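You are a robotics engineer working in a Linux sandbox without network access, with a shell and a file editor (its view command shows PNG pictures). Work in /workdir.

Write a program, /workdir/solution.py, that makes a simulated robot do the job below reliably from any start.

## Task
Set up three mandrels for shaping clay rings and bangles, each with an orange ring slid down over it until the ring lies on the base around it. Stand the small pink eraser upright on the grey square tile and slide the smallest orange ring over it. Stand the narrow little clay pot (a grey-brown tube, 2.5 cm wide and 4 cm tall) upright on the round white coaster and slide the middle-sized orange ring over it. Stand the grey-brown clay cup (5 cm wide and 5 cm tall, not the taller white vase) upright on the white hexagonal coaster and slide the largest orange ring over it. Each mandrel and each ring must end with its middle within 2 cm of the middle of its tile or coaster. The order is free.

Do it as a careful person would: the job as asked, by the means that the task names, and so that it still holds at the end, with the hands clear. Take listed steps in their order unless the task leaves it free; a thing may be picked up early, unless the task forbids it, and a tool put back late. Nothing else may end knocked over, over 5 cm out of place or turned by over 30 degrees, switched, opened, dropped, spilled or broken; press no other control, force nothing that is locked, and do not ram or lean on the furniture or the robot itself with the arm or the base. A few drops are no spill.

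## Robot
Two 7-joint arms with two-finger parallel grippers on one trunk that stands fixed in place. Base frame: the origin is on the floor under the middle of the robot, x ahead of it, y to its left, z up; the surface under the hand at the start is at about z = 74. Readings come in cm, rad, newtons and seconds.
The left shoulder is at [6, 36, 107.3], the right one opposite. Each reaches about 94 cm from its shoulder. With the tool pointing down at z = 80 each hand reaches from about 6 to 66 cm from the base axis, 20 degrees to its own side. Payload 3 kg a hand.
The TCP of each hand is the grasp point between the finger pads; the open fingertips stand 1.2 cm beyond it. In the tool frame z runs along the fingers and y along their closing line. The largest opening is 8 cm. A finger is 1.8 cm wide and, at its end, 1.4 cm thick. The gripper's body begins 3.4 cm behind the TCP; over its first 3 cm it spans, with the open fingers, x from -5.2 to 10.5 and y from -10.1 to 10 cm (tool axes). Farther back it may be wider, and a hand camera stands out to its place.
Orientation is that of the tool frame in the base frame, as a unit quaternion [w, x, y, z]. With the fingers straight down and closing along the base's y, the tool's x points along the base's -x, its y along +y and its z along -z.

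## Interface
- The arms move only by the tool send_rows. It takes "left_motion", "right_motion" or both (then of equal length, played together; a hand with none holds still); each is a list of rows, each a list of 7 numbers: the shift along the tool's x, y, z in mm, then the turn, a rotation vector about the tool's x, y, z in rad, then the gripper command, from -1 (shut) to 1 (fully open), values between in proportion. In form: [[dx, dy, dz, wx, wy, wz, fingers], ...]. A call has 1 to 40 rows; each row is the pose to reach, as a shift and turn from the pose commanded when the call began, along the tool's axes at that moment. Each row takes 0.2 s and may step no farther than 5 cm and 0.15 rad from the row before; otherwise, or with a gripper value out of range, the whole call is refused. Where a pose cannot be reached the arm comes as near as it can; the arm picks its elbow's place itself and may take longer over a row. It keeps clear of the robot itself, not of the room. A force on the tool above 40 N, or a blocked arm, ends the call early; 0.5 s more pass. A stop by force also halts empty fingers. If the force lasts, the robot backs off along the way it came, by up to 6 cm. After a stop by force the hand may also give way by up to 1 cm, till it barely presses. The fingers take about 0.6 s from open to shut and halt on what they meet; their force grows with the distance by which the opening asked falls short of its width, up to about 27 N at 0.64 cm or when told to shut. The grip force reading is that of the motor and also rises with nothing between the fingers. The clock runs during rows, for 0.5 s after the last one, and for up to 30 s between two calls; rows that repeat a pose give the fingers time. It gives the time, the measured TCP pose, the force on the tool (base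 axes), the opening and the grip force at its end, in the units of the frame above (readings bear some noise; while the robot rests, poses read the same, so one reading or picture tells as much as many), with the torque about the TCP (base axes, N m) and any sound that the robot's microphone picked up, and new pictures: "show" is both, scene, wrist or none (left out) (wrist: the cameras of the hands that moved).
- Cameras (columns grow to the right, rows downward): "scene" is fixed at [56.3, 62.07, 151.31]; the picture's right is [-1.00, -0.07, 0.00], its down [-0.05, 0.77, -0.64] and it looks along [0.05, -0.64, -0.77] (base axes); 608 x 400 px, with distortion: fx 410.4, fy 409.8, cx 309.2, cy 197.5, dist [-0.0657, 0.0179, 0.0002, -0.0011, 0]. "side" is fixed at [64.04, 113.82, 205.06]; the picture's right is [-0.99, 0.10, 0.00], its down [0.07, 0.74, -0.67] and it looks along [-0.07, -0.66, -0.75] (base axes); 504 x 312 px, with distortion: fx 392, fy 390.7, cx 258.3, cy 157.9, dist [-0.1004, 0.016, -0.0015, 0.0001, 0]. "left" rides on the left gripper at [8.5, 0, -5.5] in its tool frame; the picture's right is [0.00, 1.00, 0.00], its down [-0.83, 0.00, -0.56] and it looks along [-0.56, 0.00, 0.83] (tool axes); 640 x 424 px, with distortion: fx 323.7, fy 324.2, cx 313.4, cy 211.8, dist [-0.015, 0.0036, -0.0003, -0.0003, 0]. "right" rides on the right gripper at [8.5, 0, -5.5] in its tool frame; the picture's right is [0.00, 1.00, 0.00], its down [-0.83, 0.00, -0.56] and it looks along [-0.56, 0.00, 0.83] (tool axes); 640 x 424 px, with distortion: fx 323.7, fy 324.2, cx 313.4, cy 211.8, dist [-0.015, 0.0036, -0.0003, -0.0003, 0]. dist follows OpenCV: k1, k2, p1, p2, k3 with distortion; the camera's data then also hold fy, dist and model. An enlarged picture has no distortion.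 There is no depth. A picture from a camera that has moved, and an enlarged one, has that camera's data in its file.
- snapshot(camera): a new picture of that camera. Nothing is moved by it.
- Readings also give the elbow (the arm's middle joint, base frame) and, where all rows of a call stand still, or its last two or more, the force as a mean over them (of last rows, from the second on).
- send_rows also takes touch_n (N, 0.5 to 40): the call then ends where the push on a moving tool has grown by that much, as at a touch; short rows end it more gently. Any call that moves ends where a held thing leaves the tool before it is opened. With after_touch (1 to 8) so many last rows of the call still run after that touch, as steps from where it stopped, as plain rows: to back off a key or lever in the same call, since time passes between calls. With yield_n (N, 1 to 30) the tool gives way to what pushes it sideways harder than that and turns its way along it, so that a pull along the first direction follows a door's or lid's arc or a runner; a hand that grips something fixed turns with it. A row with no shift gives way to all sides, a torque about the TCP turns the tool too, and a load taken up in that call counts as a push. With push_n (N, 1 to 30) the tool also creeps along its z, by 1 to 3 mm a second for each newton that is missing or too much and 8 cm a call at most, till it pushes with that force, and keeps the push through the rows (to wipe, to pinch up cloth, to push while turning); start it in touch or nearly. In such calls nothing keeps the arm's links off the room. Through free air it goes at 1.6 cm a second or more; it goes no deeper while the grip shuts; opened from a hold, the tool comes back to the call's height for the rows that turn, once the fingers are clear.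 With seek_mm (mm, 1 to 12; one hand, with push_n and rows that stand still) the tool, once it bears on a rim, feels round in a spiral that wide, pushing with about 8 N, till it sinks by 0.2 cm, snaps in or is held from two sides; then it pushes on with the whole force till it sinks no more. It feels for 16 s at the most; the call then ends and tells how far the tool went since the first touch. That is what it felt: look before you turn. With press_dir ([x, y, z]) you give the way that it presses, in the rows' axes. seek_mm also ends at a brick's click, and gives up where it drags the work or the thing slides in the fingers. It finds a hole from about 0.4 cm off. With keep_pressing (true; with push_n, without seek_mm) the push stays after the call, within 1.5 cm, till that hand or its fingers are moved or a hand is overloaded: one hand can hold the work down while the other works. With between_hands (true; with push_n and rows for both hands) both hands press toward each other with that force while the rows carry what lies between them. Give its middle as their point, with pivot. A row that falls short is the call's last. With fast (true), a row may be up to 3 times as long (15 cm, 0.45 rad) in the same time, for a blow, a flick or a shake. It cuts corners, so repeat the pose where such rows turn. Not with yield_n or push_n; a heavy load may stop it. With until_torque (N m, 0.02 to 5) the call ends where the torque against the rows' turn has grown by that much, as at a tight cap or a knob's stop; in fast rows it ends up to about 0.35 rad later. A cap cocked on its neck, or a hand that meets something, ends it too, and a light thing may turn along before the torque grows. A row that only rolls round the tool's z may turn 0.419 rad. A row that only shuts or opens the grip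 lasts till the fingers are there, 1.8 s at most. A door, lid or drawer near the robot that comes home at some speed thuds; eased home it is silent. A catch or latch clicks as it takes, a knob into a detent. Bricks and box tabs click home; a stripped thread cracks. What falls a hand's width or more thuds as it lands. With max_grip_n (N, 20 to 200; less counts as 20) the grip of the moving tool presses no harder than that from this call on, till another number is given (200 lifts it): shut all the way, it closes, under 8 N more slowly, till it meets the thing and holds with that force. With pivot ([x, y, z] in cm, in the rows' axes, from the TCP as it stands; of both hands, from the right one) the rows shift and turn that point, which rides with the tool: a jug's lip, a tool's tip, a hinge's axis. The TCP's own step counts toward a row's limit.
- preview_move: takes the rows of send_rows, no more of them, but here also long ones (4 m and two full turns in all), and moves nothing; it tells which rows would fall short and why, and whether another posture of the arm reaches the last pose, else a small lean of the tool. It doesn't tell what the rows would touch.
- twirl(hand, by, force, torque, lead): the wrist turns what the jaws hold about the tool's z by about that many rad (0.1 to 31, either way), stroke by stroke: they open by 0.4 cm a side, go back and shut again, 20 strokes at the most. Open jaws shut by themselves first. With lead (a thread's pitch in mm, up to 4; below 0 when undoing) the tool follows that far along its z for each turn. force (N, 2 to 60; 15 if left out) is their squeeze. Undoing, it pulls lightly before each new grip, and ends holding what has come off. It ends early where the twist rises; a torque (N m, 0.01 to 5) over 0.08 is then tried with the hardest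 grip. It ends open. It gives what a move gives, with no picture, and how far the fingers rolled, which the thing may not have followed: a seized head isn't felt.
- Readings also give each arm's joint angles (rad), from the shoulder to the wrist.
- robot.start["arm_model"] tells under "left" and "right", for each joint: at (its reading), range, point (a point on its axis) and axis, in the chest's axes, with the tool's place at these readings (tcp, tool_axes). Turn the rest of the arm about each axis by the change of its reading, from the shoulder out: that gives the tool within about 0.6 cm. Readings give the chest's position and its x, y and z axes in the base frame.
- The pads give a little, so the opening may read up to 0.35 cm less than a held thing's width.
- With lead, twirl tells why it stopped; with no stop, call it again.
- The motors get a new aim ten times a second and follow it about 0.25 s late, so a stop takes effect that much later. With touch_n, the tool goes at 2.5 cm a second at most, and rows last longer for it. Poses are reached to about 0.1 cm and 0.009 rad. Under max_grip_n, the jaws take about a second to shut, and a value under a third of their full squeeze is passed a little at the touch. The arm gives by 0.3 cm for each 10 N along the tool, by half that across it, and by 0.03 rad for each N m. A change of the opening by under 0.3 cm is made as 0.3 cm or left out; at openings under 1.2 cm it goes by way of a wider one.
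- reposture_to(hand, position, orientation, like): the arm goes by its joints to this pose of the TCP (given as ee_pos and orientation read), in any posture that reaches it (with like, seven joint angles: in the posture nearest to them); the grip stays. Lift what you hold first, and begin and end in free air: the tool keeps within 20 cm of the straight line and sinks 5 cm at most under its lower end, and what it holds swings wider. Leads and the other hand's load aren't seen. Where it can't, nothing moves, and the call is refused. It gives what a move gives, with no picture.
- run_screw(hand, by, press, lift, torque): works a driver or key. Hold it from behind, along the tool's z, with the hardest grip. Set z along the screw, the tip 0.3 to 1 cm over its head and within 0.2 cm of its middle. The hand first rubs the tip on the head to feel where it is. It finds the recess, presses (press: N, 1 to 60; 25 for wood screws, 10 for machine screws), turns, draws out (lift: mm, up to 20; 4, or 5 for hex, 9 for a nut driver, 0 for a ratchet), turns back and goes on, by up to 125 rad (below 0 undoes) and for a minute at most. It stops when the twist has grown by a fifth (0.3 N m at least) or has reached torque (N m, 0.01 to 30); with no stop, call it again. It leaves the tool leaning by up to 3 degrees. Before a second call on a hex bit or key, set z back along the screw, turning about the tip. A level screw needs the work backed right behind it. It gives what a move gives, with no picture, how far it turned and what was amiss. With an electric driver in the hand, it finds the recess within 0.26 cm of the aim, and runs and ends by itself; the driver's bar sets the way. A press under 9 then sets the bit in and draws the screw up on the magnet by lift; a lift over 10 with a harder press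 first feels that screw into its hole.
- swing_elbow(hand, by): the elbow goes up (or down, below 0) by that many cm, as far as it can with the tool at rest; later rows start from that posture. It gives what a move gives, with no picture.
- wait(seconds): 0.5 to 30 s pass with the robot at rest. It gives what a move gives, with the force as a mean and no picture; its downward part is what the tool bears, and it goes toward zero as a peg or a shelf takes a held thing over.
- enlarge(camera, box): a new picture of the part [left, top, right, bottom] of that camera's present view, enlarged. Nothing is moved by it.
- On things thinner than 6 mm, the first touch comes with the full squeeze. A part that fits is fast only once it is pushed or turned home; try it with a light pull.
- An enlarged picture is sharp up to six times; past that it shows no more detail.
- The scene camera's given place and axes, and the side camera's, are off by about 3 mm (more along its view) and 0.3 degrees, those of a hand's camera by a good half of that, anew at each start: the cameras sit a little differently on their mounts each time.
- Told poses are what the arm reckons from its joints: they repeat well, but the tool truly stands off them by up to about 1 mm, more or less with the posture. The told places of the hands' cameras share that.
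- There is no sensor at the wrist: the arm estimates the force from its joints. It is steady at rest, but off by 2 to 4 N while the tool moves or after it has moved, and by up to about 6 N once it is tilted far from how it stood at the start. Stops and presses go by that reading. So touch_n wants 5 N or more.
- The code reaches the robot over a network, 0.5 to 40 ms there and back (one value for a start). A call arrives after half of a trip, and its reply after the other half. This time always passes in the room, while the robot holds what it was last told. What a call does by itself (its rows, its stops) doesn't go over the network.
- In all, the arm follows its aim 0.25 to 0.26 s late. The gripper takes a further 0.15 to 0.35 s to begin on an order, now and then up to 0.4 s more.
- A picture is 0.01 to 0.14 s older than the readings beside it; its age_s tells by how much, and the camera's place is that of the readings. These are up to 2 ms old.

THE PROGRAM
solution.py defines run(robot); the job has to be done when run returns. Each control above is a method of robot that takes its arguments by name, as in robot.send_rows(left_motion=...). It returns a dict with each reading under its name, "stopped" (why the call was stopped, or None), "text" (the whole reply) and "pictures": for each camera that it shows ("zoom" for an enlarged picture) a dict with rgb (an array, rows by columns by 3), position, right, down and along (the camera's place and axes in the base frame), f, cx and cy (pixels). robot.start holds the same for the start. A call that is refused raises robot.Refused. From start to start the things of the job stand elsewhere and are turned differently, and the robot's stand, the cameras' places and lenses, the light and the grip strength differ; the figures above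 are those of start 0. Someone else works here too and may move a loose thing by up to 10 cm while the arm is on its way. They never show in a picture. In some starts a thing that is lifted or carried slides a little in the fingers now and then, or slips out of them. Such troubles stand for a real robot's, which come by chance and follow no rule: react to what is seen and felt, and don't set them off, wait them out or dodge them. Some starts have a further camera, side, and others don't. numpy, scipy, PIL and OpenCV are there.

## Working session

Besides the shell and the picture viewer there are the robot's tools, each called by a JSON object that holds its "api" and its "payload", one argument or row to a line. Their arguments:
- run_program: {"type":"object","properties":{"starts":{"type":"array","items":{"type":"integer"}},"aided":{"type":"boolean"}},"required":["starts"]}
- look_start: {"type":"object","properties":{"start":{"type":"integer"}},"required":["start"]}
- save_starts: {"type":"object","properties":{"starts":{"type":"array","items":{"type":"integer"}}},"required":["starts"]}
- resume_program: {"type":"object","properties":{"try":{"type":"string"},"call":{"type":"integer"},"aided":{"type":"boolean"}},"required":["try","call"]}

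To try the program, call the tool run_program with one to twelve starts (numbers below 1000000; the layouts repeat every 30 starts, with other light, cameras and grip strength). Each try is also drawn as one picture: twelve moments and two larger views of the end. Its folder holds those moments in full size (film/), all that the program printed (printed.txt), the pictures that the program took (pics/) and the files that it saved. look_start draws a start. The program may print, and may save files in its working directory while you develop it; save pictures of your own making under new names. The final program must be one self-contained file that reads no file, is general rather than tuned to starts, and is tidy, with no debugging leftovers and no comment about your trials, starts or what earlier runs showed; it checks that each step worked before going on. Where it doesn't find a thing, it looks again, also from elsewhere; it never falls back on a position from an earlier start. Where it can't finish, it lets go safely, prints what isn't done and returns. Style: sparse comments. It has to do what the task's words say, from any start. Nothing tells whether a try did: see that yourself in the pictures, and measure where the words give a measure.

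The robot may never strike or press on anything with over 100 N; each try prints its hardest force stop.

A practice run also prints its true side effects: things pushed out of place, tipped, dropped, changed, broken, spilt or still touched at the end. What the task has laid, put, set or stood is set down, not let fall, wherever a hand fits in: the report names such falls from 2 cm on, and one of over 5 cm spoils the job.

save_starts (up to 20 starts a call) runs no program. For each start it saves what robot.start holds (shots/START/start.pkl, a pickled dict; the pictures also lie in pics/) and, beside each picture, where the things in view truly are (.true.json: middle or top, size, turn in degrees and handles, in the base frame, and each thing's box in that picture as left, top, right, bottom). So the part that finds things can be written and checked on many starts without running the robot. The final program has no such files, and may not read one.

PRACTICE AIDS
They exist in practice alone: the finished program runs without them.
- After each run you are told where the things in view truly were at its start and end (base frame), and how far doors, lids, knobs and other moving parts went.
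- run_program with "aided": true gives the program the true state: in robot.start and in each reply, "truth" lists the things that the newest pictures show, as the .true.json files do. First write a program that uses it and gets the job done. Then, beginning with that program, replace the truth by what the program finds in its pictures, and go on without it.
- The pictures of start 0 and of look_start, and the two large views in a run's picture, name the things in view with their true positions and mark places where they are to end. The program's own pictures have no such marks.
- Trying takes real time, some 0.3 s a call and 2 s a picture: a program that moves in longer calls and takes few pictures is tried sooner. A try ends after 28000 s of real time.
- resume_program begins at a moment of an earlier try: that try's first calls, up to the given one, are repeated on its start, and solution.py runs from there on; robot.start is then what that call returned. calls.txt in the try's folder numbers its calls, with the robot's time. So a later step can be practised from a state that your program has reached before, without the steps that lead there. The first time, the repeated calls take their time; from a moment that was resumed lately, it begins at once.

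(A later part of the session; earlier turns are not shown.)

{"api": "run_program", "payload": {
  "starts": [1038,1039,1040,1041,1042,1043,1044,1045,1046,1047,1048,1049]
}}

```text
start 1038: the program ran to its end; ended at 292 s after 200 calls; force stops 0; side effects: none; picture: runs/045_start1038/film.png
truly, at the start (base frame, cm): pink eraser middle [59.0, -11.6, 75.2], turned 129.0 degrees; damp clay tile middle [57.5, -4.0, 74.3], turned -90.0 degrees; small shaping ring middle [64.3, 14.5, 75.0], turned 42.0 degrees; tall clay pot middle [28.3, 25.4, 76.1], turned 104.0 degrees; round clay coaster middle [53.0, 5.5, 74.3], turned -90.0 degrees; medium shaping ring middle [66.0, 23.0, 75.0], turned -90.0 degrees; damp clay cup middle [31.0, -6.0, 76.6], turned -90.0 degrees; hexagonal clay coaster middle [66.4, 4.6, 74.3], turned -3.0 degrees; large shaping ring middle [64.0, 32.0, 75.0], turned -90.0 degrees; near side flap middle [53.9, -17.6, 87.1], turned to 78.0 degrees (shut -90.0, open 78.0); back end flap middle [69.2, -26.1, 88.3], turned to 48.0 degrees (shut -90.0, open 48.0); far side flap middle [55.8, -35.7, 89.4], turned to 26.0 degrees (shut -90.0, open 26.0); front end flap middle [41.8, -29.1, 89.2], turned to 22.0 degrees (shut -90.0, open 22.0); packing paper middle [63.7, -29.2, 81.2], its own corners [[63.0, -23.4, 74.4], [61.1, -32.9, 74.4], [61.1, -33.0, 85.9], [63.5, -23.2, 86.8]], 11% lying open; ball stylus middle [52.1, 29.2, 74.5], turned -61.0 degrees; cardboard box middle [54.9, -27.7, 80.2], turned -84.0 degrees
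truly, at the end (base frame, cm): pink eraser middle [57.6, -4.0, 75.9], turned 119.0 degrees; damp clay tile middle [57.5, -4.0, 74.3], turned -90.0 degrees; small shaping ring middle [57.6, -4.1, 75.7], turned 13.0 degrees; tall clay pot middle [53.1, 5.4, 76.7], turned 25.0 degrees; round clay coaster middle [53.0, 5.5, 74.3], turned -90.0 degrees; medium shaping ring middle [53.1, 5.3, 75.7], turned -111.0 degrees; damp clay cup middle [66.5, 4.5, 77.2], turned -40.0 degrees; hexagonal clay coaster middle [66.4, 4.6, 74.3], turned -3.0 degrees; large shaping ring middle [66.6, 4.5, 75.7], turned -110.0 degrees; art brush middle [64.0, 70.6, 86.6], turned -72.0 degrees; art brush middle [65.0, 71.3, 86.6], turned -40.0 degrees; art brush middle [65.5, 72.9, 86.6], turned 8.0 degrees; art brush middle [64.8, 74.0, 86.4], turned 5.0 degrees; far side flap middle [55.8, -35.7, 89.4], turned to 26.0 degrees (shut -90.0, open 26.0); brush jar middle [63.3, 72.6, 81.5], turned -90.0 degrees; care card middle [46.5, 59.0, 74.0], its own corners [[39.9, 55.6, 74.0], [52.6, 54.8, 74.0], [53.1, 62.3, 74.0], [40.4, 63.2, 74.0]], 100% lying open
truly, parts that move: near side flap turns from -90 (shut) to 78 (open) degrees: 78 at the start, 78 to 78 on the way, 78 at the end; back end flap turns from -90 (shut) to 48 (open) degrees: 48 at the start, 48 to 48 on the way, 48 at the end; far side flap turns from -90 (shut) to 26 (open) degrees: 26 at the start, 26 to 26 on the way, 26 at the end; front end flap turns from -90 (shut) to 22 (open) degrees: 22 at the start, 22 to 22 on the way, 22 at the end

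start 1039: the program ran to its end; ended at 251 s after 178 calls; force stops 0; side effects: none; picture: runs/045_start1039/film.png
truly, at the start (base frame, cm): pink eraser middle [51.0, -13.0, 75.2], turned -168.0 degrees; damp clay tile middle [63.9, -12.0, 74.3], turned 39.0 degrees; small shaping ring middle [70.7, 11.2, 75.0], turned -69.0 degrees; tall clay pot middle [48.1, 13.6, 76.1], turned 121.0 degrees; round clay coaster middle [58.0, 0.5, 74.3], turned -90.0 degrees; medium shaping ring middle [69.5, 18.4, 75.0], turned -118.0 degrees; damp clay cup middle [38.2, -35.1, 76.5], turned 109.0 degrees; hexagonal clay coaster middle [70.4, 0.0, 74.3], turned -171.0 degrees; large shaping ring middle [69.0, 27.0, 75.0], turned -90.0 degrees; near side flap middle [58.9, -22.6, 87.1], turned to 78.0 degrees (shut -90.0, open 78.0); front end flap middle [46.8, -34.1, 89.2], turned to 22.0 degrees (shut -90.0, open 22.0); ball stylus middle [57.1, 24.2, 74.5], turned -61.0 degrees; rubber stamp middle [60.5, 44.5, 77.7], turned -80.0 degrees; maroon paint brush middle [68.1, 39.9, 74.5], turned 96.0 degrees; far side flap middle [60.8, -40.7, 89.4], turned to 26.0 degrees (shut -90.0, open 26.0); back end flap middle [74.2, -31.1, 88.3], turned to 48.0 degrees (shut -90.0, open 48.0)
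truly, at the end (base frame, cm): pink eraser middle [64.0, -12.0, 75.9], turned -148.0 degrees; damp clay tile middle [63.9, -12.0, 74.3], turned 39.0 degrees; small shaping ring middle [64.0, -12.2, 75.7], turned -119.0 degrees; tall clay pot middle [58.0, 0.6, 76.7], turned 81.0 degrees; round clay coaster middle [58.0, 0.5, 74.3], turned -90.0 degrees; medium shaping ring middle [58.0, 0.4, 75.7], turned -151.0 degrees; damp clay cup middle [70.5, 0.0, 77.2], turned 99.0 degrees; hexagonal clay coaster middle [70.4, 0.0, 74.3], turned -171.0 degrees; large shaping ring middle [70.3, -0.1, 75.7], turned -130.0 degrees; art brush middle [69.0, 65.6, 86.6], turned -72.0 degrees; art brush middle [69.8, 69.0, 86.4], turned 5.0 degrees; far side flap middle [60.8, -40.7, 89.4], turned to 26.0 degrees (shut -90.0, open 26.0); clay roller middle [40.5, 63.0, 76.5], turned -90.0 degrees; front end flap middle [46.8, -34.1, 89.2], turned to 22.0 degrees (shut -90.0, open 22.0); wooden modelling spatula middle [51.5, 63.3, 74.2], turned 0.0 degrees; water bowl middle [52.5, 73.5, 76.8], turned -90.0 degrees
truly, parts that move: near side flap turns from -90 (shut) to 78 (open) degrees: 78 at the start, 78 to 78 on the way, 78 at the end; front end flap turns from -90 (shut) to 22 (open) degrees: 22 at the start, 22 to 22 on the way, 22 at the end; far side flap turns from -90 (shut) to 26 (open) degrees: 26 at the start, 26 to 26 on the way, 26 at the end; back end flap turns from -90 (shut) to 48 (open) degrees: 48 at the start, 48 to 48 on the way, 48 at the end

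start 1040: the program ran to its end; ended at 290 s after 199 calls; force stops 0; side effects: none; picture: runs/045_start1040/film.png
truly, at the start (base frame, cm): pink eraser middle [31.0, -2.7, 75.2], turned 154.0 degrees; damp clay tile middle [66.9, -9.2, 74.3], turned 136.0 degrees; small shaping ring middle [71.0, 15.0, 75.0], turned -90.0 degrees; tall clay pot middle [45.8, 11.8, 76.1], turned -176.0 degrees; round clay coaster middle [61.3, 2.3, 74.3], turned -23.0 degrees; medium shaping ring middle [69.2, 24.4, 75.0], turned -103.0 degrees; damp clay cup middle [36.0, -6.0, 76.6], turned -90.0 degrees; hexagonal clay coaster middle [71.7, 6.3, 74.3], turned 105.0 degrees; large shaping ring middle [69.0, 32.0, 75.0], turned -90.0 degrees; near side flap middle [58.9, -17.6, 87.1], turned to 78.0 degrees (shut -90.0, open 78.0); far side flap middle [60.8, -35.7, 89.4], turned to 26.0 degrees (shut -90.0, open 26.0); back end flap middle [74.2, -26.1, 88.3], turned to 48.0 degrees (shut -90.0, open 48.0); front end flap middle [46.8, -29.1, 89.2], turned to 22.0 degrees (shut -90.0, open 22.0); packing paper middle [68.7, -29.2, 81.2], its own corners [[68.0, -23.4, 74.4], [66.1, -32.9, 74.4], [66.1, -33.0, 85.9], [68.5, -23.2, 86.8]], 11% lying open; cardboard box middle [59.9, -27.7, 80.2], turned -84.0 degrees; clay pack middle [61.1, -27.5, 77.4], turned -83.0 degrees
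truly, at the end (base frame, cm): pink eraser middle [66.9, -9.1, 75.9], turned 174.0 degrees; damp clay tile middle [66.9, -9.3, 74.3], turned 136.0 degrees; small shaping ring middle [67.1, -9.4, 75.7], turned -150.0 degrees; tall clay pot middle [61.3, 2.4, 76.7], turned 175.0 degrees; round clay coaster middle [61.3, 2.3, 74.3], turned -23.0 degrees; medium shaping ring middle [61.4, 2.4, 75.7], turned 177.0 degrees; damp clay cup middle [71.8, 6.3, 77.2], turned -39.0 degrees; hexagonal clay coaster middle [71.7, 6.3, 74.3], turned 105.0 degrees; large shaping ring middle [71.8, 6.3, 75.7], turned -100.0 degrees; art brush middle [69.0, 70.6, 86.6], turned -72.0 degrees; art brush middle [70.0, 71.2, 86.6], turned -40.0 degrees; art brush middle [69.8, 74.0, 86.4], turned 5.0 degrees; care card middle [51.5, 59.0, 74.0], its own corners [[44.9, 55.6, 74.0], [57.6, 54.8, 74.0], [58.1, 62.3, 74.0], [45.4, 63.2, 74.0]], 100% lying open; wooden modelling spatula middle [51.5, 68.3, 74.2], turned 0.0 degrees; far side flap middle [60.8, -35.7, 89.4], turned to 26.0 degrees (shut -90.0, open 26.0); pink sponge middle [50.0, 48.5, 75.6]
truly, parts that move: near side flap turns from -90 (shut) to 78 (open) degrees: 78 at the start, 78 to 78 on the way, 78 at the end; far side flap turns from -90 (shut) to 26 (open) degrees: 26 at the start, 26 to 26 on the way, 26 at the end; back end flap turns from -90 (shut) to 48 (open) degrees: 48 at the start, 48 to 48 on the way, 48 at the end; front end flap turns from -90 (shut) to 22 (open) degrees: 22 at the start, 22 to 22 on the way, 22 at the end
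Trying again: the pink eraser is not where it was.

start 1041: the program ran to its end; ended at 282 s after 196 calls; force stops 0; side effects: none; picture: runs/045_start1041/film.png
truly, at the start (base frame, cm): pink eraser middle [35.6, -34.1, 75.2], turned -32.0 degrees; damp clay tile middle [61.4, -12.2, 74.3], turned -163.0 degrees; small shaping ring middle [66.0, 10.0, 75.0], turned -90.0 degrees; tall clay pot middle [40.8, 9.3, 76.1], turned -76.0 degrees; round clay coaster middle [53.3, -2.2, 74.3], turned 179.0 degrees; medium shaping ring middle [66.7, 16.3, 75.0], turned 28.0 degrees; damp clay cup middle [31.0, -11.0, 76.6], turned -90.0 degrees; hexagonal clay coaster middle [66.0, -0.7, 74.3], turned -127.0 degrees; large shaping ring middle [64.0, 27.0, 75.0], turned -90.0 degrees; near side flap middle [53.9, -22.6, 87.1], turned to 78.0 degrees (shut -90.0, open 78.0); far side flap middle [55.8, -40.7, 89.4], turned to 26.0 degrees (shut -90.0, open 26.0); front end flap middle [41.8, -34.1, 89.2], turned to 22.0 degrees (shut -90.0, open 22.0); back end flap middle [69.2, -31.1, 88.3], turned to 48.0 degrees (shut -90.0, open 48.0); packing paper middle [63.7, -34.2, 81.2], its own corners [[63.0, -28.4, 74.4], [61.1, -37.9, 74.4], [61.1, -38.0, 85.9], [63.5, -28.2, 86.8]], 11% lying open; ball stylus middle [52.1, 24.2, 74.5], turned -61.0 degrees; cardboard box middle [54.9, -32.7, 80.2], turned -84.0 degrees
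truly, at the end (base frame, cm): pink eraser middle [61.4, -12.2, 75.9], turned -92.0 degrees; damp clay tile middle [61.4, -12.2, 74.3], turned -163.0 degrees; small shaping ring middle [61.3, -12.4, 75.7], turned 150.0 degrees; tall clay pot middle [53.2, -2.0, 76.7], turned -5.0 degrees; round clay coaster middle [53.3, -2.2, 74.3], turned 179.0 degrees; medium shaping ring middle [53.1, -2.2, 75.7], turned -12.0 degrees; damp clay cup middle [66.1, -0.9, 77.2], turned 10.0 degrees; hexagonal clay coaster middle [66.0, -0.7, 74.3], turned -127.0 degrees; large shaping ring middle [66.2, -1.0, 75.7], turned -100.0 degrees; art brush middle [64.0, 65.6, 86.6], turned -72.0 degrees; art brush middle [65.0, 66.3, 86.6], turned -40.0 degrees; art brush middle [64.8, 69.0, 86.4], turned 5.0 degrees; art brush middle [65.5, 67.9, 86.6], turned 8.0 degrees; far side flap middle [55.8, -40.7, 89.4], turned to 26.0 degrees (shut -90.0, open 26.0); brush jar middle [63.3, 67.6, 81.5], turned -90.0 degrees; wooden modelling spatula middle [46.5, 63.3, 74.2], turned 0.0 degrees
truly, parts that move: near side flap turns from -90 (shut) to 78 (open) degrees: 78 at the start, 78 to 78 on the way, 78 at the end; far side flap turns from -90 (shut) to 26 (open) degrees: 26 at the start, 26 to 26 on the way, 26 at the end; front end flap turns from -90 (shut) to 22 (open) degrees: 22 at the start, 22 to 22 on the way, 22 at the end; back end flap turns from -90 (shut) to 48 (open) degrees: 48 at the start, 48 to 48 on the way, 48 at the end

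start 1042: the program ran to its end; ended at 635 s after 362 calls; force stops 0; side effects: carton near side was changed; picture: runs/045_start1042/film.png
truly, at the start (base frame, cm): pink eraser middle [54.8, -15.0, 75.2], turned -180.0 degrees; damp clay tile middle [64.6, -18.0, 74.3], turned 54.0 degrees; small shaping ring middle [68.1, 11.6, 75.0], turned 144.0 degrees; tall clay pot middle [46.9, 7.4, 76.1], turned 108.0 degrees; round clay coaster middle [58.0, 0.5, 74.3], turned -90.0 degrees; medium shaping ring middle [71.9, 19.3, 75.0], turned -167.0 degrees; damp clay cup middle [36.0, -11.0, 76.6], turned -90.0 degrees; hexagonal clay coaster middle [71.6, -4.3, 74.3], turned 88.0 degrees; large shaping ring middle [69.0, 27.0, 75.0], turned -90.0 degrees; near side flap middle [58.9, -22.6, 87.1], turned to 78.0 degrees (shut -90.0, open 78.0); front end flap middle [46.8, -34.1, 89.2], turned to 22.0 degrees (shut -90.0, open 22.0); clay chiminea middle [41.5, 18.5, 79.2], turned -106.0 degrees; ball stylus middle [57.1, 24.2, 74.5], turned -61.0 degrees; far side flap middle [60.8, -40.7, 89.4], turned to 26.0 degrees (shut -90.0, open 26.0); sandpaper middle [57.8, 16.9, 74.5], its own corners [[52.7, 22.5, 74.8], [54.0, 7.2, 74.0], [65.7, 12.7, 74.2], [60.3, 26.6, 75.5]], 100% lying open; back end flap middle [74.2, -31.1, 88.3], turned to 48.0 degrees (shut -90.0, open 48.0)
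truly, at the end (base frame, cm): pink eraser middle [64.6, -16.6, 75.9], turned 169.0 degrees; damp clay tile middle [64.6, -18.0, 74.3], turned 54.0 degrees; small shaping ring middle [64.6, -17.1, 75.7], turned 134.0 degrees; tall clay pot middle [58.1, 0.5, 76.7], turned 88.0 degrees; round clay coaster middle [58.0, 0.5, 74.3], turned -90.0 degrees; medium shaping ring middle [58.2, 0.4, 75.7], turned 155.0 degrees; damp clay cup middle [71.7, -4.3, 77.2], turned -10.0 degrees; hexagonal clay coaster middle [71.6, -4.3, 74.3], turned 88.0 degrees; large shaping ring middle [71.8, -4.3, 75.7], turned -90.0 degrees; art brush middle [69.0, 65.6, 86.6], turned -72.0 degrees; art brush middle [70.0, 66.2, 86.6], turned -40.0 degrees; art brush middle [69.8, 69.0, 86.4], turned 5.0 degrees; art brush middle [70.5, 67.9, 86.6], turned 8.0 degrees; far side flap middle [60.8, -40.8, 89.4], turned to 26.0 degrees (shut -90.0, open 26.0); clay roller middle [40.5, 63.0, 76.5], turned -90.0 degrees; front end flap middle [46.8, -34.2, 89.2], turned to 22.0 degrees (shut -90.0, open 22.0)
truly, parts that move: near side flap turns from -90 (shut) to 78 (open) degrees: 78 at the start, 68.6 to 78 on the way, 68.6 at the end; front end flap turns from -90 (shut) to 22 (open) degrees: 22 at the start, 22 to 22 on the way, 22 at the end; far side flap turns from -90 (shut) to 26 (open) degrees: 26 at the start, 26 to 26 on the way, 26 at the end; back end flap turns from -90 (shut) to 48 (open) degrees: 48 at the start, 48 to 48 on the way, 48 at the end
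Trying again: the pink eraser is not where it was.
Trying again: the pink eraser is not where it was.
Trying again: the pink eraser is not where it was.
Trying again: the pink eraser is not where it was.
Trying again: the pink eraser is not where it was.
Trying again: the pink eraser is not where it was.
Trying again: the pink eraser is not where it was.

start 1043: the program ran to its end; ended at 270 s after 189 calls; force stops 0; side effects: none; picture: runs/045_start1043/film.png
truly, at the start (base frame, cm): pink eraser middle [50.0, -16.1, 75.2], turned -48.0 degrees; damp clay tile middle [63.9, -13.9, 74.3], turned 49.0 degrees; small shaping ring middle [65.6, 6.5, 75.0], turned -151.0 degrees; tall clay pot middle [43.0, 10.4, 76.1], turned 61.0 degrees; round clay coaster middle [53.0, 0.5, 74.3], turned -90.0 degrees; medium shaping ring middle [56.3, 34.9, 75.0], turned -96.0 degrees; damp clay cup middle [31.0, -11.0, 76.6], turned -90.0 degrees; hexagonal clay coaster middle [63.3, -2.2, 74.3], turned 152.0 degrees; large shaping ring middle [67.3, 17.6, 75.0], turned 1.0 degrees; near side flap middle [53.9, -22.6, 87.1], turned to 78.0 degrees (shut -90.0, open 78.0); back end flap middle [69.2, -31.1, 88.3], turned to 48.0 degrees (shut -90.0, open 48.0); far side flap middle [55.8, -40.7, 89.4], turned to 26.0 degrees (shut -90.0, open 26.0); front end flap middle [41.8, -34.1, 89.2], turned to 22.0 degrees (shut -90.0, open 22.0); packing paper middle [63.7, -34.2, 81.2], its own corners [[63.0, -28.4, 74.4], [61.1, -37.9, 74.4], [61.1, -38.0, 85.9], [63.5, -28.2, 86.8]], 11% lying open; cardboard box middle [54.9, -32.7, 80.2], turned -84.0 degrees; clay pack middle [56.1, -32.5, 77.4], turned -83.0 degrees
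truly, at the end (base frame, cm): pink eraser middle [63.9, -13.9, 75.9], turned -28.0 degrees; damp clay tile middle [63.9, -13.9, 74.3], turned 49.0 degrees; small shaping ring middle [63.9, -14.2, 75.7], turned 109.0 degrees; tall clay pot middle [53.0, 0.4, 76.7], turned 31.0 degrees; round clay coaster middle [53.0, 0.5, 74.3], turned -90.0 degrees; medium shaping ring middle [53.1, 0.5, 75.7], turned -96.0 degrees; damp clay cup middle [63.2, -2.2, 77.2], turned -70.0 degrees; hexagonal clay coaster middle [63.3, -2.2, 74.3], turned 153.0 degrees; large shaping ring middle [63.2, -2.2, 75.7], turned -38.0 degrees; far side flap middle [55.8, -40.7, 89.4], turned to 26.0 degrees (shut -90.0, open 26.0); brush jar middle [63.3, 67.6, 81.5], turned -90.0 degrees; wooden modelling spatula middle [46.5, 63.3, 74.2], turned 0.0 degrees; clay roller middle [35.5, 63.0, 76.5], turned -90.0 degrees; water bowl middle [47.5, 73.5, 76.8], turned -90.0 degrees; front end flap middle [41.8, -34.1, 89.2], turned to 22.0 degrees (shut -90.0, open 22.0); care card middle [46.5, 54.0, 74.0], its own corners [[39.9, 50.6, 74.0], [52.6, 49.8, 74.0], [53.1, 57.3, 74.0], [40.4, 58.2, 74.0]], 100% lying open
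truly, parts that move: near side flap turns from -90 (shut) to 78 (open) degrees: 78 at the start, 78 to 78 on the way, 78 at the end; back end flap turns from -90 (shut) to 48 (open) degrees: 48 at the start, 48 to 48 on the way, 48 at the end; far side flap turns from -90 (shut) to 26 (open) degrees: 26 at the start, 26 to 26 on the way, 26 at the end; front end flap turns from -90 (shut) to 22 (open) degrees: 22 at the start, 22 to 22 on the way, 22 at the end

start 1044: the program ran to its end; ended at 341 s after 226 calls; force stops 0; side effects: none; picture: runs/045_start1044/film.png
truly, at the start (base frame, cm): pink eraser middle [21.6, -17.8, 75.2], turned -86.0 degrees; damp clay tile middle [51.2, -9.8, 74.3], turned 11.0 degrees; small shaping ring middle [57.8, 14.5, 75.0], turned -87.0 degrees; tall clay pot middle [32.2, 14.0, 76.1], turned -90.0 degrees; round clay coaster middle [48.0, 5.5, 74.3], turned -90.0 degrees; medium shaping ring middle [50.3, 39.1, 75.0], turned -177.0 degrees; damp clay cup middle [26.0, -6.0, 76.6], turned -90.0 degrees; hexagonal clay coaster middle [58.0, 5.0, 74.3], turned -90.0 degrees; large shaping ring middle [59.0, 32.0, 75.0], turned -90.0 degrees; near side flap middle [48.9, -17.6, 87.1], turned to 78.0 degrees (shut -90.0, open 78.0); front end flap middle [36.8, -29.1, 89.2], turned to 22.0 degrees (shut -90.0, open 22.0); far side flap middle [50.8, -35.7, 89.4], turned to 26.0 degrees (shut -90.0, open 26.0); back end flap middle [64.2, -26.1, 88.3], turned to 48.0 degrees (shut -90.0, open 48.0); ball stylus middle [47.1, 29.2, 74.5], turned -61.0 degrees; clay chiminea middle [31.5, 23.5, 79.2], turned -106.0 degrees; sandpaper middle [47.8, 21.9, 74.5], its own corners [[42.7, 27.5,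 74.8], [44.0, 12.2, 74.0], [55.7, 17.7, 74.2], [50.3, 31.6, 75.5]], 100% lying open
truly, at the end (base frame, cm): pink eraser middle [51.1, -9.4, 75.9], turned -86.0 degrees; damp clay tile middle [51.2, -9.8, 74.3], turned 11.0 degrees; small shaping ring middle [51.1, -9.7, 75.7], turned -74.0 degrees; tall clay pot middle [48.0, 5.7, 76.7], turned -180.0 degrees; round clay coaster middle [48.0, 5.5, 74.3], turned -90.0 degrees; medium shaping ring middle [48.1, 5.6, 75.7], turned 103.0 degrees; damp clay cup middle [58.0, 5.0, 77.2], turned -30.0 degrees; hexagonal clay coaster middle [58.0, 5.0, 74.3], turned -90.0 degrees; large shaping ring middle [58.0, 4.9, 75.7], turned -130.0 degrees; art brush middle [59.0, 70.6, 86.6], turned -72.0 degrees; art brush middle [60.0, 71.3, 86.6], turned -40.0 degrees; art brush middle [60.5, 72.9, 86.6], turned 8.0 degrees; art brush middle [59.8, 74.0, 86.4], turned 5.0 degrees; brush jar middle [58.3, 72.6, 81.5], turned -90.0 degrees; far side flap middle [50.8, -35.7, 89.4], turned to 26.0 degrees (shut -90.0, open 26.0); ink pad middle [53.4, 60.5, 74.7], turned -90.0 degrees
truly, parts that move: near side flap turns from -90 (shut) to 78 (open) degrees: 78 at the start, 78 to 78 on the way, 78 at the end; front end flap turns from -90 (shut) to 22 (open) degrees: 22 at the start, 22 to 22 on the way, 22 at the end; far side flap turns from -90 (shut) to 26 (open) degrees: 26 at the start, 26 to 26 on the way, 26 at the end; back end flap turns from -90 (shut) to 48 (open) degrees: 48 at the start, 48 to 48 on the way, 48 at the end

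start 1045: the program ran to its end; ended at 335 s after 229 calls; force stops 0; side effects: none; picture: runs/045_start1045/film.png
truly, at the start (base frame, cm): pink eraser middle [72.7, -10.7, 75.2], turned -17.0 degrees; damp clay tile middle [63.9, -13.3, 74.3], turned -42.0 degrees; small shaping ring middle [68.9, -4.5, 75.0], turned -24.0 degrees; tall clay pot middle [45.3, 14.6, 76.1], turned 6.0 degrees; round clay coaster middle [58.0, 5.5, 74.3], turned -90.0 degrees; medium shaping ring middle [71.8, 21.6, 75.0], turned 14.0 degrees; damp clay cup middle [35.5, -25.4, 76.5], turned -55.0 degrees; hexagonal clay coaster middle [67.1, 4.8, 74.3], turned -3.0 degrees; large shaping ring middle [69.0, 32.0, 75.0], turned -90.0 degrees; near side flap middle [58.9, -17.6, 87.1], turned to 78.0 degrees (shut -90.0, open 78.0); clay chiminea middle [41.5, 23.5, 79.2], turned -106.0 degrees; front end flap middle [46.8, -29.1, 89.2], turned to 22.0 degrees (shut -90.0, open 22.0); ball stylus middle [57.1, 29.2, 74.5], turned -61.0 degrees; steel modelling tool middle [50.6, 18.1, 74.3], turned 91.0 degrees; sandpaper middle [57.8, 21.9, 74.5], its own corners [[52.7, 27.5, 74.8], [54.0, 12.2, 74.0], [65.7, 17.7, 74.2], [60.3, 31.6, 75.5]], 100% lying open; paper towel middle [40.6, 19.6, 74.0], its own corners [[33.3, 27.5, 74.0], [34.1, 9.2, 74.0], [49.6, 10.4, 74.0], [46.0, 31.6, 74.0]], 100% lying open
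truly, at the end (base frame, cm): pink eraser middle [63.8, -11.9, 75.9], turned -107.0 degrees; damp clay tile middle [63.9, -13.3, 74.3], turned -42.0 degrees; small shaping ring middle [63.9, -12.2, 75.7], turned -23.0 degrees; tall clay pot middle [58.0, 5.5, 76.7], turned 77.0 degrees; round clay coaster middle [58.0, 5.5, 74.3], turned -90.0 degrees; medium shaping ring middle [58.0, 5.5, 75.7], turned -25.0 degrees; damp clay cup middle [67.2, 4.8, 77.2], turned -105.0 degrees; hexagonal clay coaster middle [67.1, 4.8, 74.3], turned -3.0 degrees; large shaping ring middle [67.1, 4.7, 75.7], turned -141.0 degrees; art brush middle [69.0, 70.6, 86.6], turned -72.0 degrees; art brush middle [70.0, 71.2, 86.6], turned -40.0 degrees; clay roller middle [40.5, 68.0, 76.5], turned -90.0 degrees; far side flap middle [60.8, -35.7, 89.4], turned to 26.0 degrees (shut -90.0, open 26.0); pink sponge middle [50.0, 48.5, 75.6]; rubber stamp middle [60.5, 49.5, 77.7], turned -80.0 degrees; water bowl middle [52.5, 78.5, 76.8], turned -90.0 degrees
truly, parts that move: near side flap turns from -90 (shut) to 78 (open) degrees: 78 at the start, 78 to 78 on the way, 78 at the end; front end flap turns from -90 (shut) to 22 (open) degrees: 22 at the start, 22 to 22 on the way, 22 at the end; far side flap turns from -90 (shut) to 26 (open) degrees: 26 at the start, 26 to 26 on the way, 26 at the end; back end flap turns from -90 (shut) to 48 (open) degrees: 48 at the start, 48 to 48 on the way, 48 at the end

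start 1046: the program ran to its end; ended at 278 s after 196 calls; force stops 0; side effects: none; picture: runs/045_start1046/film.png
truly, at the start (base frame, cm): pink eraser middle [39.5, -7.9, 75.2], turned -90.0 degrees; damp clay tile middle [52.5, 1.0, 74.3], turned -90.0 degrees; small shaping ring middle [61.0, 20.0, 75.0], turned -90.0 degrees; tall clay pot middle [32.3, 19.0, 76.1], turned -90.0 degrees; round clay coaster middle [48.0, 10.5, 74.3], turned -90.0 degrees; medium shaping ring middle [61.0, 28.0, 75.0], turned -90.0 degrees; damp clay cup middle [26.0, -1.0, 76.6], turned -90.0 degrees; hexagonal clay coaster middle [58.0, 10.0, 74.3], turned -90.0 degrees; large shaping ring middle [59.0, 37.0, 75.0], turned -90.0 degrees; near side flap middle [48.9, -12.6, 87.1], turned to 78.0 degrees (shut -90.0, open 78.0); back end flap middle [64.2, -21.1, 88.3], turned to 48.0 degrees (shut -90.0, open 48.0); front end flap middle [36.8, -24.1, 89.2], turned to 22.0 degrees (shut -90.0, open 22.0); far side flap middle [50.8, -30.7, 89.4], turned to 26.0 degrees (shut -90.0, open 26.0); packing paper middle [58.7, -24.2, 81.2], its own corners [[58.0, -18.4, 74.4], [56.1, -27.9, 74.4], [56.1, -28.0, 85.9], [58.5, -18.2, 86.8]], 11% lying open; cardboard box middle [49.9, -22.7, 80.2], turned -84.0 degrees; clay pack middle [51.1, -22.5, 77.4], turned -83.0 degrees
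truly, at the end (base frame, cm): pink eraser middle [52.7, 1.3, 75.9], turned -126.0 degrees; damp clay tile middle [52.5, 1.0, 74.3], turned -90.0 degrees; small shaping ring middle [52.8, 1.2, 75.7], turned -130.0 degrees; tall clay pot middle [48.1, 10.4, 76.7], turned -111.0 degrees; round clay coaster middle [48.0, 10.5, 74.3], turned -90.0 degrees; medium shaping ring middle [48.0, 10.4, 75.7], turned -110.0 degrees; damp clay cup middle [58.1, 10.0, 77.2], turned -60.0 degrees; hexagonal clay coaster middle [58.0, 9.9, 74.3], turned -90.0 degrees; large shaping ring middle [58.0, 10.0, 75.7], turned -110.0 degrees; art brush middle [59.0, 75.6, 86.6], turned -72.0 degrees; art brush middle [60.0, 76.3, 86.6], turned -40.0 degrees; art brush middle [59.8, 79.0, 86.4], turned 5.0 degrees; rubber stamp middle [50.5, 54.5, 77.7], turned -80.0 degrees; brush jar middle [58.3, 77.6, 81.5], turned -90.0 degrees; ink pad middle [53.4, 65.5, 74.7], turned -90.0 degrees; pink sponge middle [40.0, 53.5, 75.6]
truly, parts that move: near side flap turns from -90 (shut) to 78 (open) degrees: 78 at the start, 74.7 to 80.4 on the way, 74.7 at the end; back end flap turns from -90 (shut) to 48 (open) degrees: 48 at the start, 48 to 48 on the way, 48 at the end; front end flap turns from -90 (shut) to 22 (open) degrees: 22 at the start, 22 to 22 on the way, 22 at the end; far side flap turns from -90 (shut) to 26 (open) degrees: 26 at the start, 26 to 26 on the way, 26 at the end
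Trying again: the pink eraser is not where it was.

start 1047: the program ran to its end; ended at 279 s after 189 calls; force stops 0; side effects: none; picture: runs/045_start1047/film.png
truly, at the start (base frame, cm): pink eraser middle [29.7, -26.3, 75.2], turned 9.0 degrees; damp clay tile middle [63.1, -0.8, 74.3], turned -81.0 degrees; small shaping ring middle [65.4, 22.1, 75.0], turned 160.0 degrees; tall clay pot middle [41.1, 17.2, 76.1], turned 7.0 degrees; round clay coaster middle [54.4, 8.7, 74.3], turned 86.0 degrees; medium shaping ring middle [66.0, 28.0, 75.0], turned -90.0 degrees; damp clay cup middle [31.0, -1.0, 76.6], turned -90.0 degrees; hexagonal clay coaster middle [65.1, 11.9, 74.3], turned 168.0 degrees; large shaping ring middle [65.9, 36.0, 75.0], turned -23.0 degrees; near side flap middle [53.9, -12.6, 87.1], turned to 78.0 degrees (shut -90.0, open 78.0); back end flap middle [69.2, -21.0, 88.3], turned to 48.0 degrees (shut -90.0, open 48.0); packing paper middle [63.7, -24.2, 81.2], its own corners [[63.0, -18.4, 74.4], [61.1, -27.9, 74.4], [61.1, -28.0, 85.9], [63.5, -18.2, 86.8]], 11% lying open; far side flap middle [55.8, -30.7, 89.4], turned to 26.0 degrees (shut -90.0, open 26.0); clay chiminea middle [36.5, 28.5, 79.2], turned -106.0 degrees; cardboard box middle [54.9, -22.7, 80.2], turned -84.0 degrees; clay pack middle [56.1, -22.5, 77.4], turned -83.0 degrees
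truly, at the end (base frame, cm): pink eraser middle [63.1, -0.7, 75.9], turned -92.0 degrees; damp clay tile middle [63.1, -0.7, 74.3], turned -81.0 degrees; small shaping ring middle [63.4, -0.5, 75.7], turned 91.0 degrees; tall clay pot middle [54.3, 8.7, 76.7], turned -13.0 degrees; round clay coaster middle [54.4, 8.7, 74.3], turned 86.0 degrees; medium shaping ring middle [54.4, 8.8, 75.7], turned -130.0 degrees; damp clay cup middle [65.2, 11.8, 77.2], turned -50.0 degrees; hexagonal clay coaster middle [65.1, 11.9, 74.3], turned 168.0 degrees; large shaping ring middle [65.2, 11.7, 75.7], turned -23.0 degrees; art brush middle [64.0, 75.7, 86.6], turned -72.0 degrees; art brush middle [65.0, 76.3, 86.6], turned -40.0 degrees; rubber stamp middle [55.5, 54.5, 77.7], turned -80.0 degrees; pink sponge middle [45.0, 53.5, 75.6]; care card middle [46.5, 64.0, 74.0], its own corners [[39.9, 60.7, 74.0], [52.6, 59.8, 74.0], [53.1, 67.3, 74.0], [40.4, 68.2, 74.0]], 100% lying open; ink pad middle [58.4, 65.5, 74.7], turned -90.0 degrees; wooden modelling spatula middle [46.5, 73.3, 74.2], turned 0.0 degrees
truly, parts that move: near side flap turns from -90 (shut) to 78 (open) degrees: 78 at the start, 78 to 78 on the way, 78 at the end; back end flap turns from -90 (shut) to 48 (open) degrees: 48 at the start, 48 to 48 on the way, 48 at the end; far side flap turns from -90 (shut) to 26 (open) degrees: 26 at the start, 26 to 26 on the way, 26 at the end; front end flap turns from -90 (shut) to 22 (open) degrees: 22 at the start, 22 to 22 on the way, 22 at the end

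start 1048: the program ran to its end; ended at 255 s after 178 calls; force stops 0; side effects: none; picture: runs/045_start1048/film.png
truly, at the start (base frame, cm): pink eraser middle [61.4, -4.8, 75.2], turned 156.0 degrees; damp clay tile middle [70.4, -1.6, 74.3], turned -139.0 degrees; small shaping ring middle [72.0, 19.4, 75.0], turned 98.0 degrees; tall clay pot middle [45.7, 18.8, 76.1], turned 11.0 degrees; round clay coaster middle [58.0, 10.5, 74.3], turned -90.0 degrees; medium shaping ring middle [71.1, 26.2, 75.0], turned -17.0 degrees; damp clay cup middle [36.0, -1.0, 76.6], turned -90.0 degrees; hexagonal clay coaster middle [68.0, 10.0, 74.3], turned -90.0 degrees; large shaping ring middle [69.0, 37.0, 75.0], turned -90.0 degrees; front end flap middle [46.8, -24.1, 89.2], turned to 22.0 degrees (shut -90.0, open 22.0); near side flap middle [58.9, -12.6, 87.1], turned to 78.0 degrees (shut -90.0, open 78.0); far side flap middle [60.8, -30.7, 89.4], turned to 26.0 degrees (shut -90.0, open 26.0); clay pack middle [52.8, -23.5, 77.4], turned -85.0 degrees; cardboard box middle [59.9, -22.7, 80.2], turned -84.0 degrees; back end flap middle [74.2, -21.1, 88.3], turned to 48.0 degrees (shut -90.0, open 48.0); clay pack middle [61.1, -22.5, 77.4], turned -83.0 degrees
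truly, at the end (base frame, cm): pink eraser middle [70.4, -1.6, 75.9], turned -173.0 degrees; damp clay tile middle [70.4, -1.6, 74.3], turned -139.0 degrees; small shaping ring middle [70.5, -1.6, 75.7], turned 78.0 degrees; tall clay pot middle [57.9, 10.7, 76.7], turned -9.0 degrees; round clay coaster middle [58.0, 10.5, 74.3], turned -90.0 degrees; medium shaping ring middle [57.7, 10.8, 75.7], turned -59.0 degrees; damp clay cup middle [68.0, 10.0, 77.2], turned -70.0 degrees; hexagonal clay coaster middle [68.0, 10.0, 74.3], turned -90.0 degrees; large shaping ring middle [68.0, 10.0, 75.7], turned -120.0 degrees; art brush middle [69.0, 75.6, 86.6], turned -72.0 degrees; art brush middle [70.0, 76.2, 86.6], turned -40.0 degrees; pink sponge middle [50.0, 53.5, 75.6]; clay roller middle [40.5, 73.0, 76.5], turned -90.0 degrees; care card middle [51.5, 64.0, 74.0], its own corners [[44.9, 60.6, 74.0], [57.6, 59.8, 74.0], [58.1, 67.3, 74.0], [45.4, 68.2, 74.0]], 100% lying open; rubber stamp middle [60.5, 54.5, 77.7], turned -80.0 degrees; ink pad middle [63.4, 65.5, 74.7], turned -90.0 degrees
truly, parts that move: front end flap turns from -90 (shut) to 22 (open) degrees: 22 at the start, 22 to 22 on the way, 22 at the end; near side flap turns from -90 (shut) to 78 (open) degrees: 78 at the start, 78 to 78 on the way, 78 at the end; far side flap turns from -90 (shut) to 26 (open) degrees: 26 at the start, 26 to 26 on the way, 26 at the end; back end flap turns from -90 (shut) to 48 (open) degrees: 48 at the start, 48 to 48 on the way, 48 at the end

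start 1049: the program ran to its end; ended at 363 s after 240 calls; force stops 0; side effects: none; picture: runs/045_start1049/film.png
truly, at the start (base frame, cm): pink eraser middle [64.4, -16.5, 75.2], turned 11.0 degrees; damp clay tile middle [57.2, -17.7, 74.3], turned -55.0 degrees; small shaping ring middle [66.0, 10.0, 75.0], turned -90.0 degrees; tall clay pot middle [37.2, 9.0, 76.1], turned -90.0 degrees; round clay coaster middle [53.0, 0.5, 74.3], turned -90.0 degrees; medium shaping ring middle [67.8, 19.5, 75.0], turned 95.0 degrees; damp clay cup middle [29.9, -27.8, 76.5], turned 42.0 degrees; hexagonal clay coaster middle [63.0, 0.0, 74.3], turned -90.0 degrees; large shaping ring middle [64.0, 27.0, 75.0], turned -90.0 degrees; near side flap middle [53.9, -22.6, 87.1], turned to 78.0 degrees (shut -90.0, open 78.0); front end flap middle [41.8, -34.1, 89.2], turned to 22.0 degrees (shut -90.0, open 22.0); back end flap middle [69.2, -31.1, 88.3], turned to 48.0 degrees (shut -90.0, open 48.0); far side flap middle [55.8, -40.7, 89.4], turned to 26.0 degrees (shut -90.0, open 26.0); packing paper middle [63.7, -34.2, 81.2], its own corners [[63.0, -28.4, 74.4], [61.1, -37.9, 74.4], [61.1, -38.0, 85.9], [63.5, -28.2, 86.8]], 11% lying open; cardboard box middle [54.9, -32.7, 80.2], turned -84.0 degrees; clay pack middle [56.1, -32.5, 77.4], turned -83.0 degrees
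truly, at the end (base frame, cm): damp clay tile middle [57.2, -17.7, 74.3], turned -55.0 degrees; small shaping ring middle [57.3, -17.1, 75.7], turned -121.0 degrees; tall clay pot middle [53.1, 0.6, 76.7], turned -180.0 degrees; round clay coaster middle [53.0, 0.5, 74.3], turned -90.0 degrees; medium shaping ring middle [53.0, 0.5, 75.7], turned 75.0 degrees; damp clay cup middle [63.1, -0.1, 77.2], turned 72.0 degrees; hexagonal clay coaster middle [63.0, 0.0, 74.3], turned -90.0 degrees; large shaping ring middle [63.1, -0.1, 75.7], turned -130.0 degrees; art brush middle [64.0, 65.6, 86.6], turned -72.0 degrees; art brush middle [65.0, 66.3, 86.6], turned -40.0 degrees; art brush middle [64.8, 69.0, 86.4], turned 5.0 degrees; art brush middle [65.5, 67.9, 86.6], turned 8.0 degrees; far side flap middle [55.8, -40.7, 89.4], turned to 26.0 degrees (shut -90.0, open 26.0); brush jar middle [63.3, 67.6, 81.5], turned -90.0 degrees; wooden modelling spatula middle [46.5, 63.3, 74.2], turned 0.0 degrees; clay roller middle [35.5, 63.0, 76.5], turned -90.0 degrees
truly, parts that move: near side flap turns from -90 (shut) to 78 (open) degrees: 78 at the start, 78 to 78 on the way, 78 at the end; front end flap turns from -90 (shut) to 22 (open) degrees: 22 at the start, 22 to 22 on the way, 22 at the end; back end flap turns from -90 (shut) to 48 (open) degrees: 48 at the start, 48 to 48 on the way, 48 at the end; far side flap turns from -90 (shut) to 26 (open) degrees: 26 at the start, 26 to 26 on the way, 26 at the end
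Trying again: the pink eraser is not where it was.
```

View /workdir/runs/045_start1042/film.png

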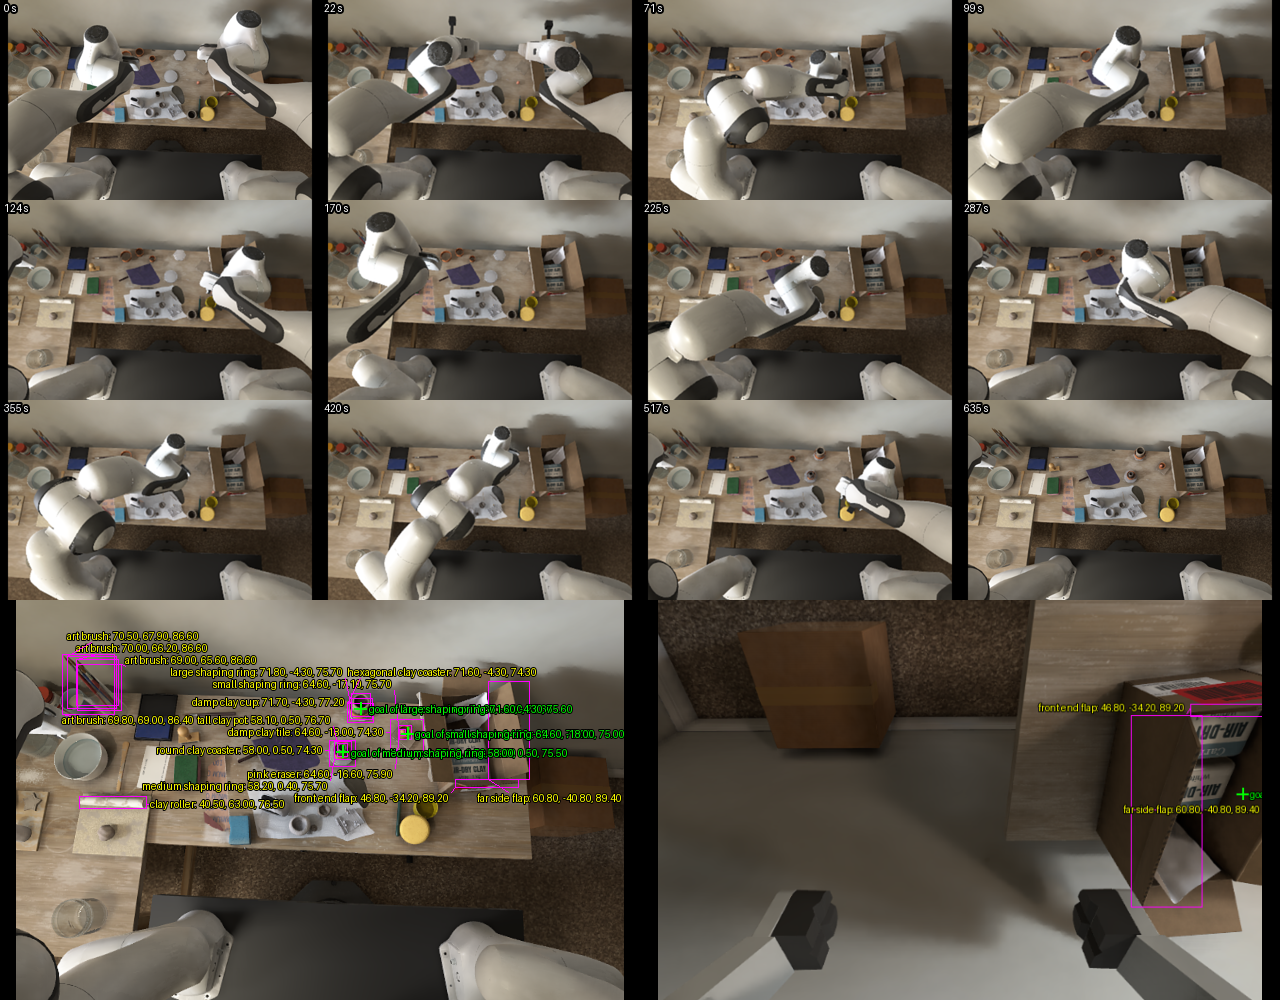

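```bash
cd /workdir && cp solution.py dev/final_045.py && cat runs/045_start1042/printed.txt; ls runs/045_start1042; ls runs/045_start1042/pics | wc -l; cat runs/045_start1042/calls.txt | cut -c1-170 | sed -n 1,60p
```

```text
Trying again: the pink eraser is not where it was.
Trying again: the pink eraser is not where it was.
Trying again: the pink eraser is not where it was.
Trying again: the pink eraser is not where it was.
Trying again: the pink eraser is not where it was.
Trying again: the pink eraser is not where it was.
Trying again: the pink eraser is not where it was.
calls.txt
film
film.png
pics
printed.txt
solution.py
192
1 1.8 s send_rows
2 1.8 s snapshot
3 1.9 s snapshot
4 3.3 s send_rows
5 3.4 s snapshot
6 3.4 s snapshot
7 5.1 s send_rows
8 5.1 s snapshot
9 5.1 s snapshot
10 6.6 s send_rows
11 6.6 s snapshot
12 6.7 s snapshot
13 8.3 s send_rows
14 8.4 s snapshot
15 8.4 s snapshot
16 9.9 s send_rows
17 9.9 s snapshot
18 9.9 s snapshot
19 11.9 s send_rows
20 13.8 s send_rows
21 15.5 s send_rows
22 17.3 s send_rows
23 19.0 s send_rows
24 20.7 s send_rows
25 20.8 s snapshot
26 20.8 s snapshot
27 22.5 s send_rows
28 22.5 s snapshot
29 22.5 s snapshot
30 24.0 s send_rows
31 24.0 s snapshot
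32 24.1 s snapshot
33 26.0 s send_rows
34 27.7 s send_rows
35 29.4 s send_rows
36 31.4 s send_rows
37 33.1 s send_rows
38 65.2 s send_rows
39 67.1 s send_rows
40 69.2 s send_rows
41 70.9 s send_rows
42 72.1 s reposture_to
43 72.1 s snapshot
44 74.7 s send_rows
45 74.7 s snapshot
46 76.6 s wait
47 79.0 s send_rows
48 81.1 s send_rows
49 82.8 s send_rows
50 82.9 s snapshot
51 84.5 s send_rows
52 84.5 s snapshot
53 86.3 s send_rows
54 87.6 s send_rows
55 87.6 s snapshot
56 98.5 s send_rows
57 100.5 s send_rows
58 102.0 s reposture_to
59 104.1 s send_rows
60 105.8 s send_rows
```

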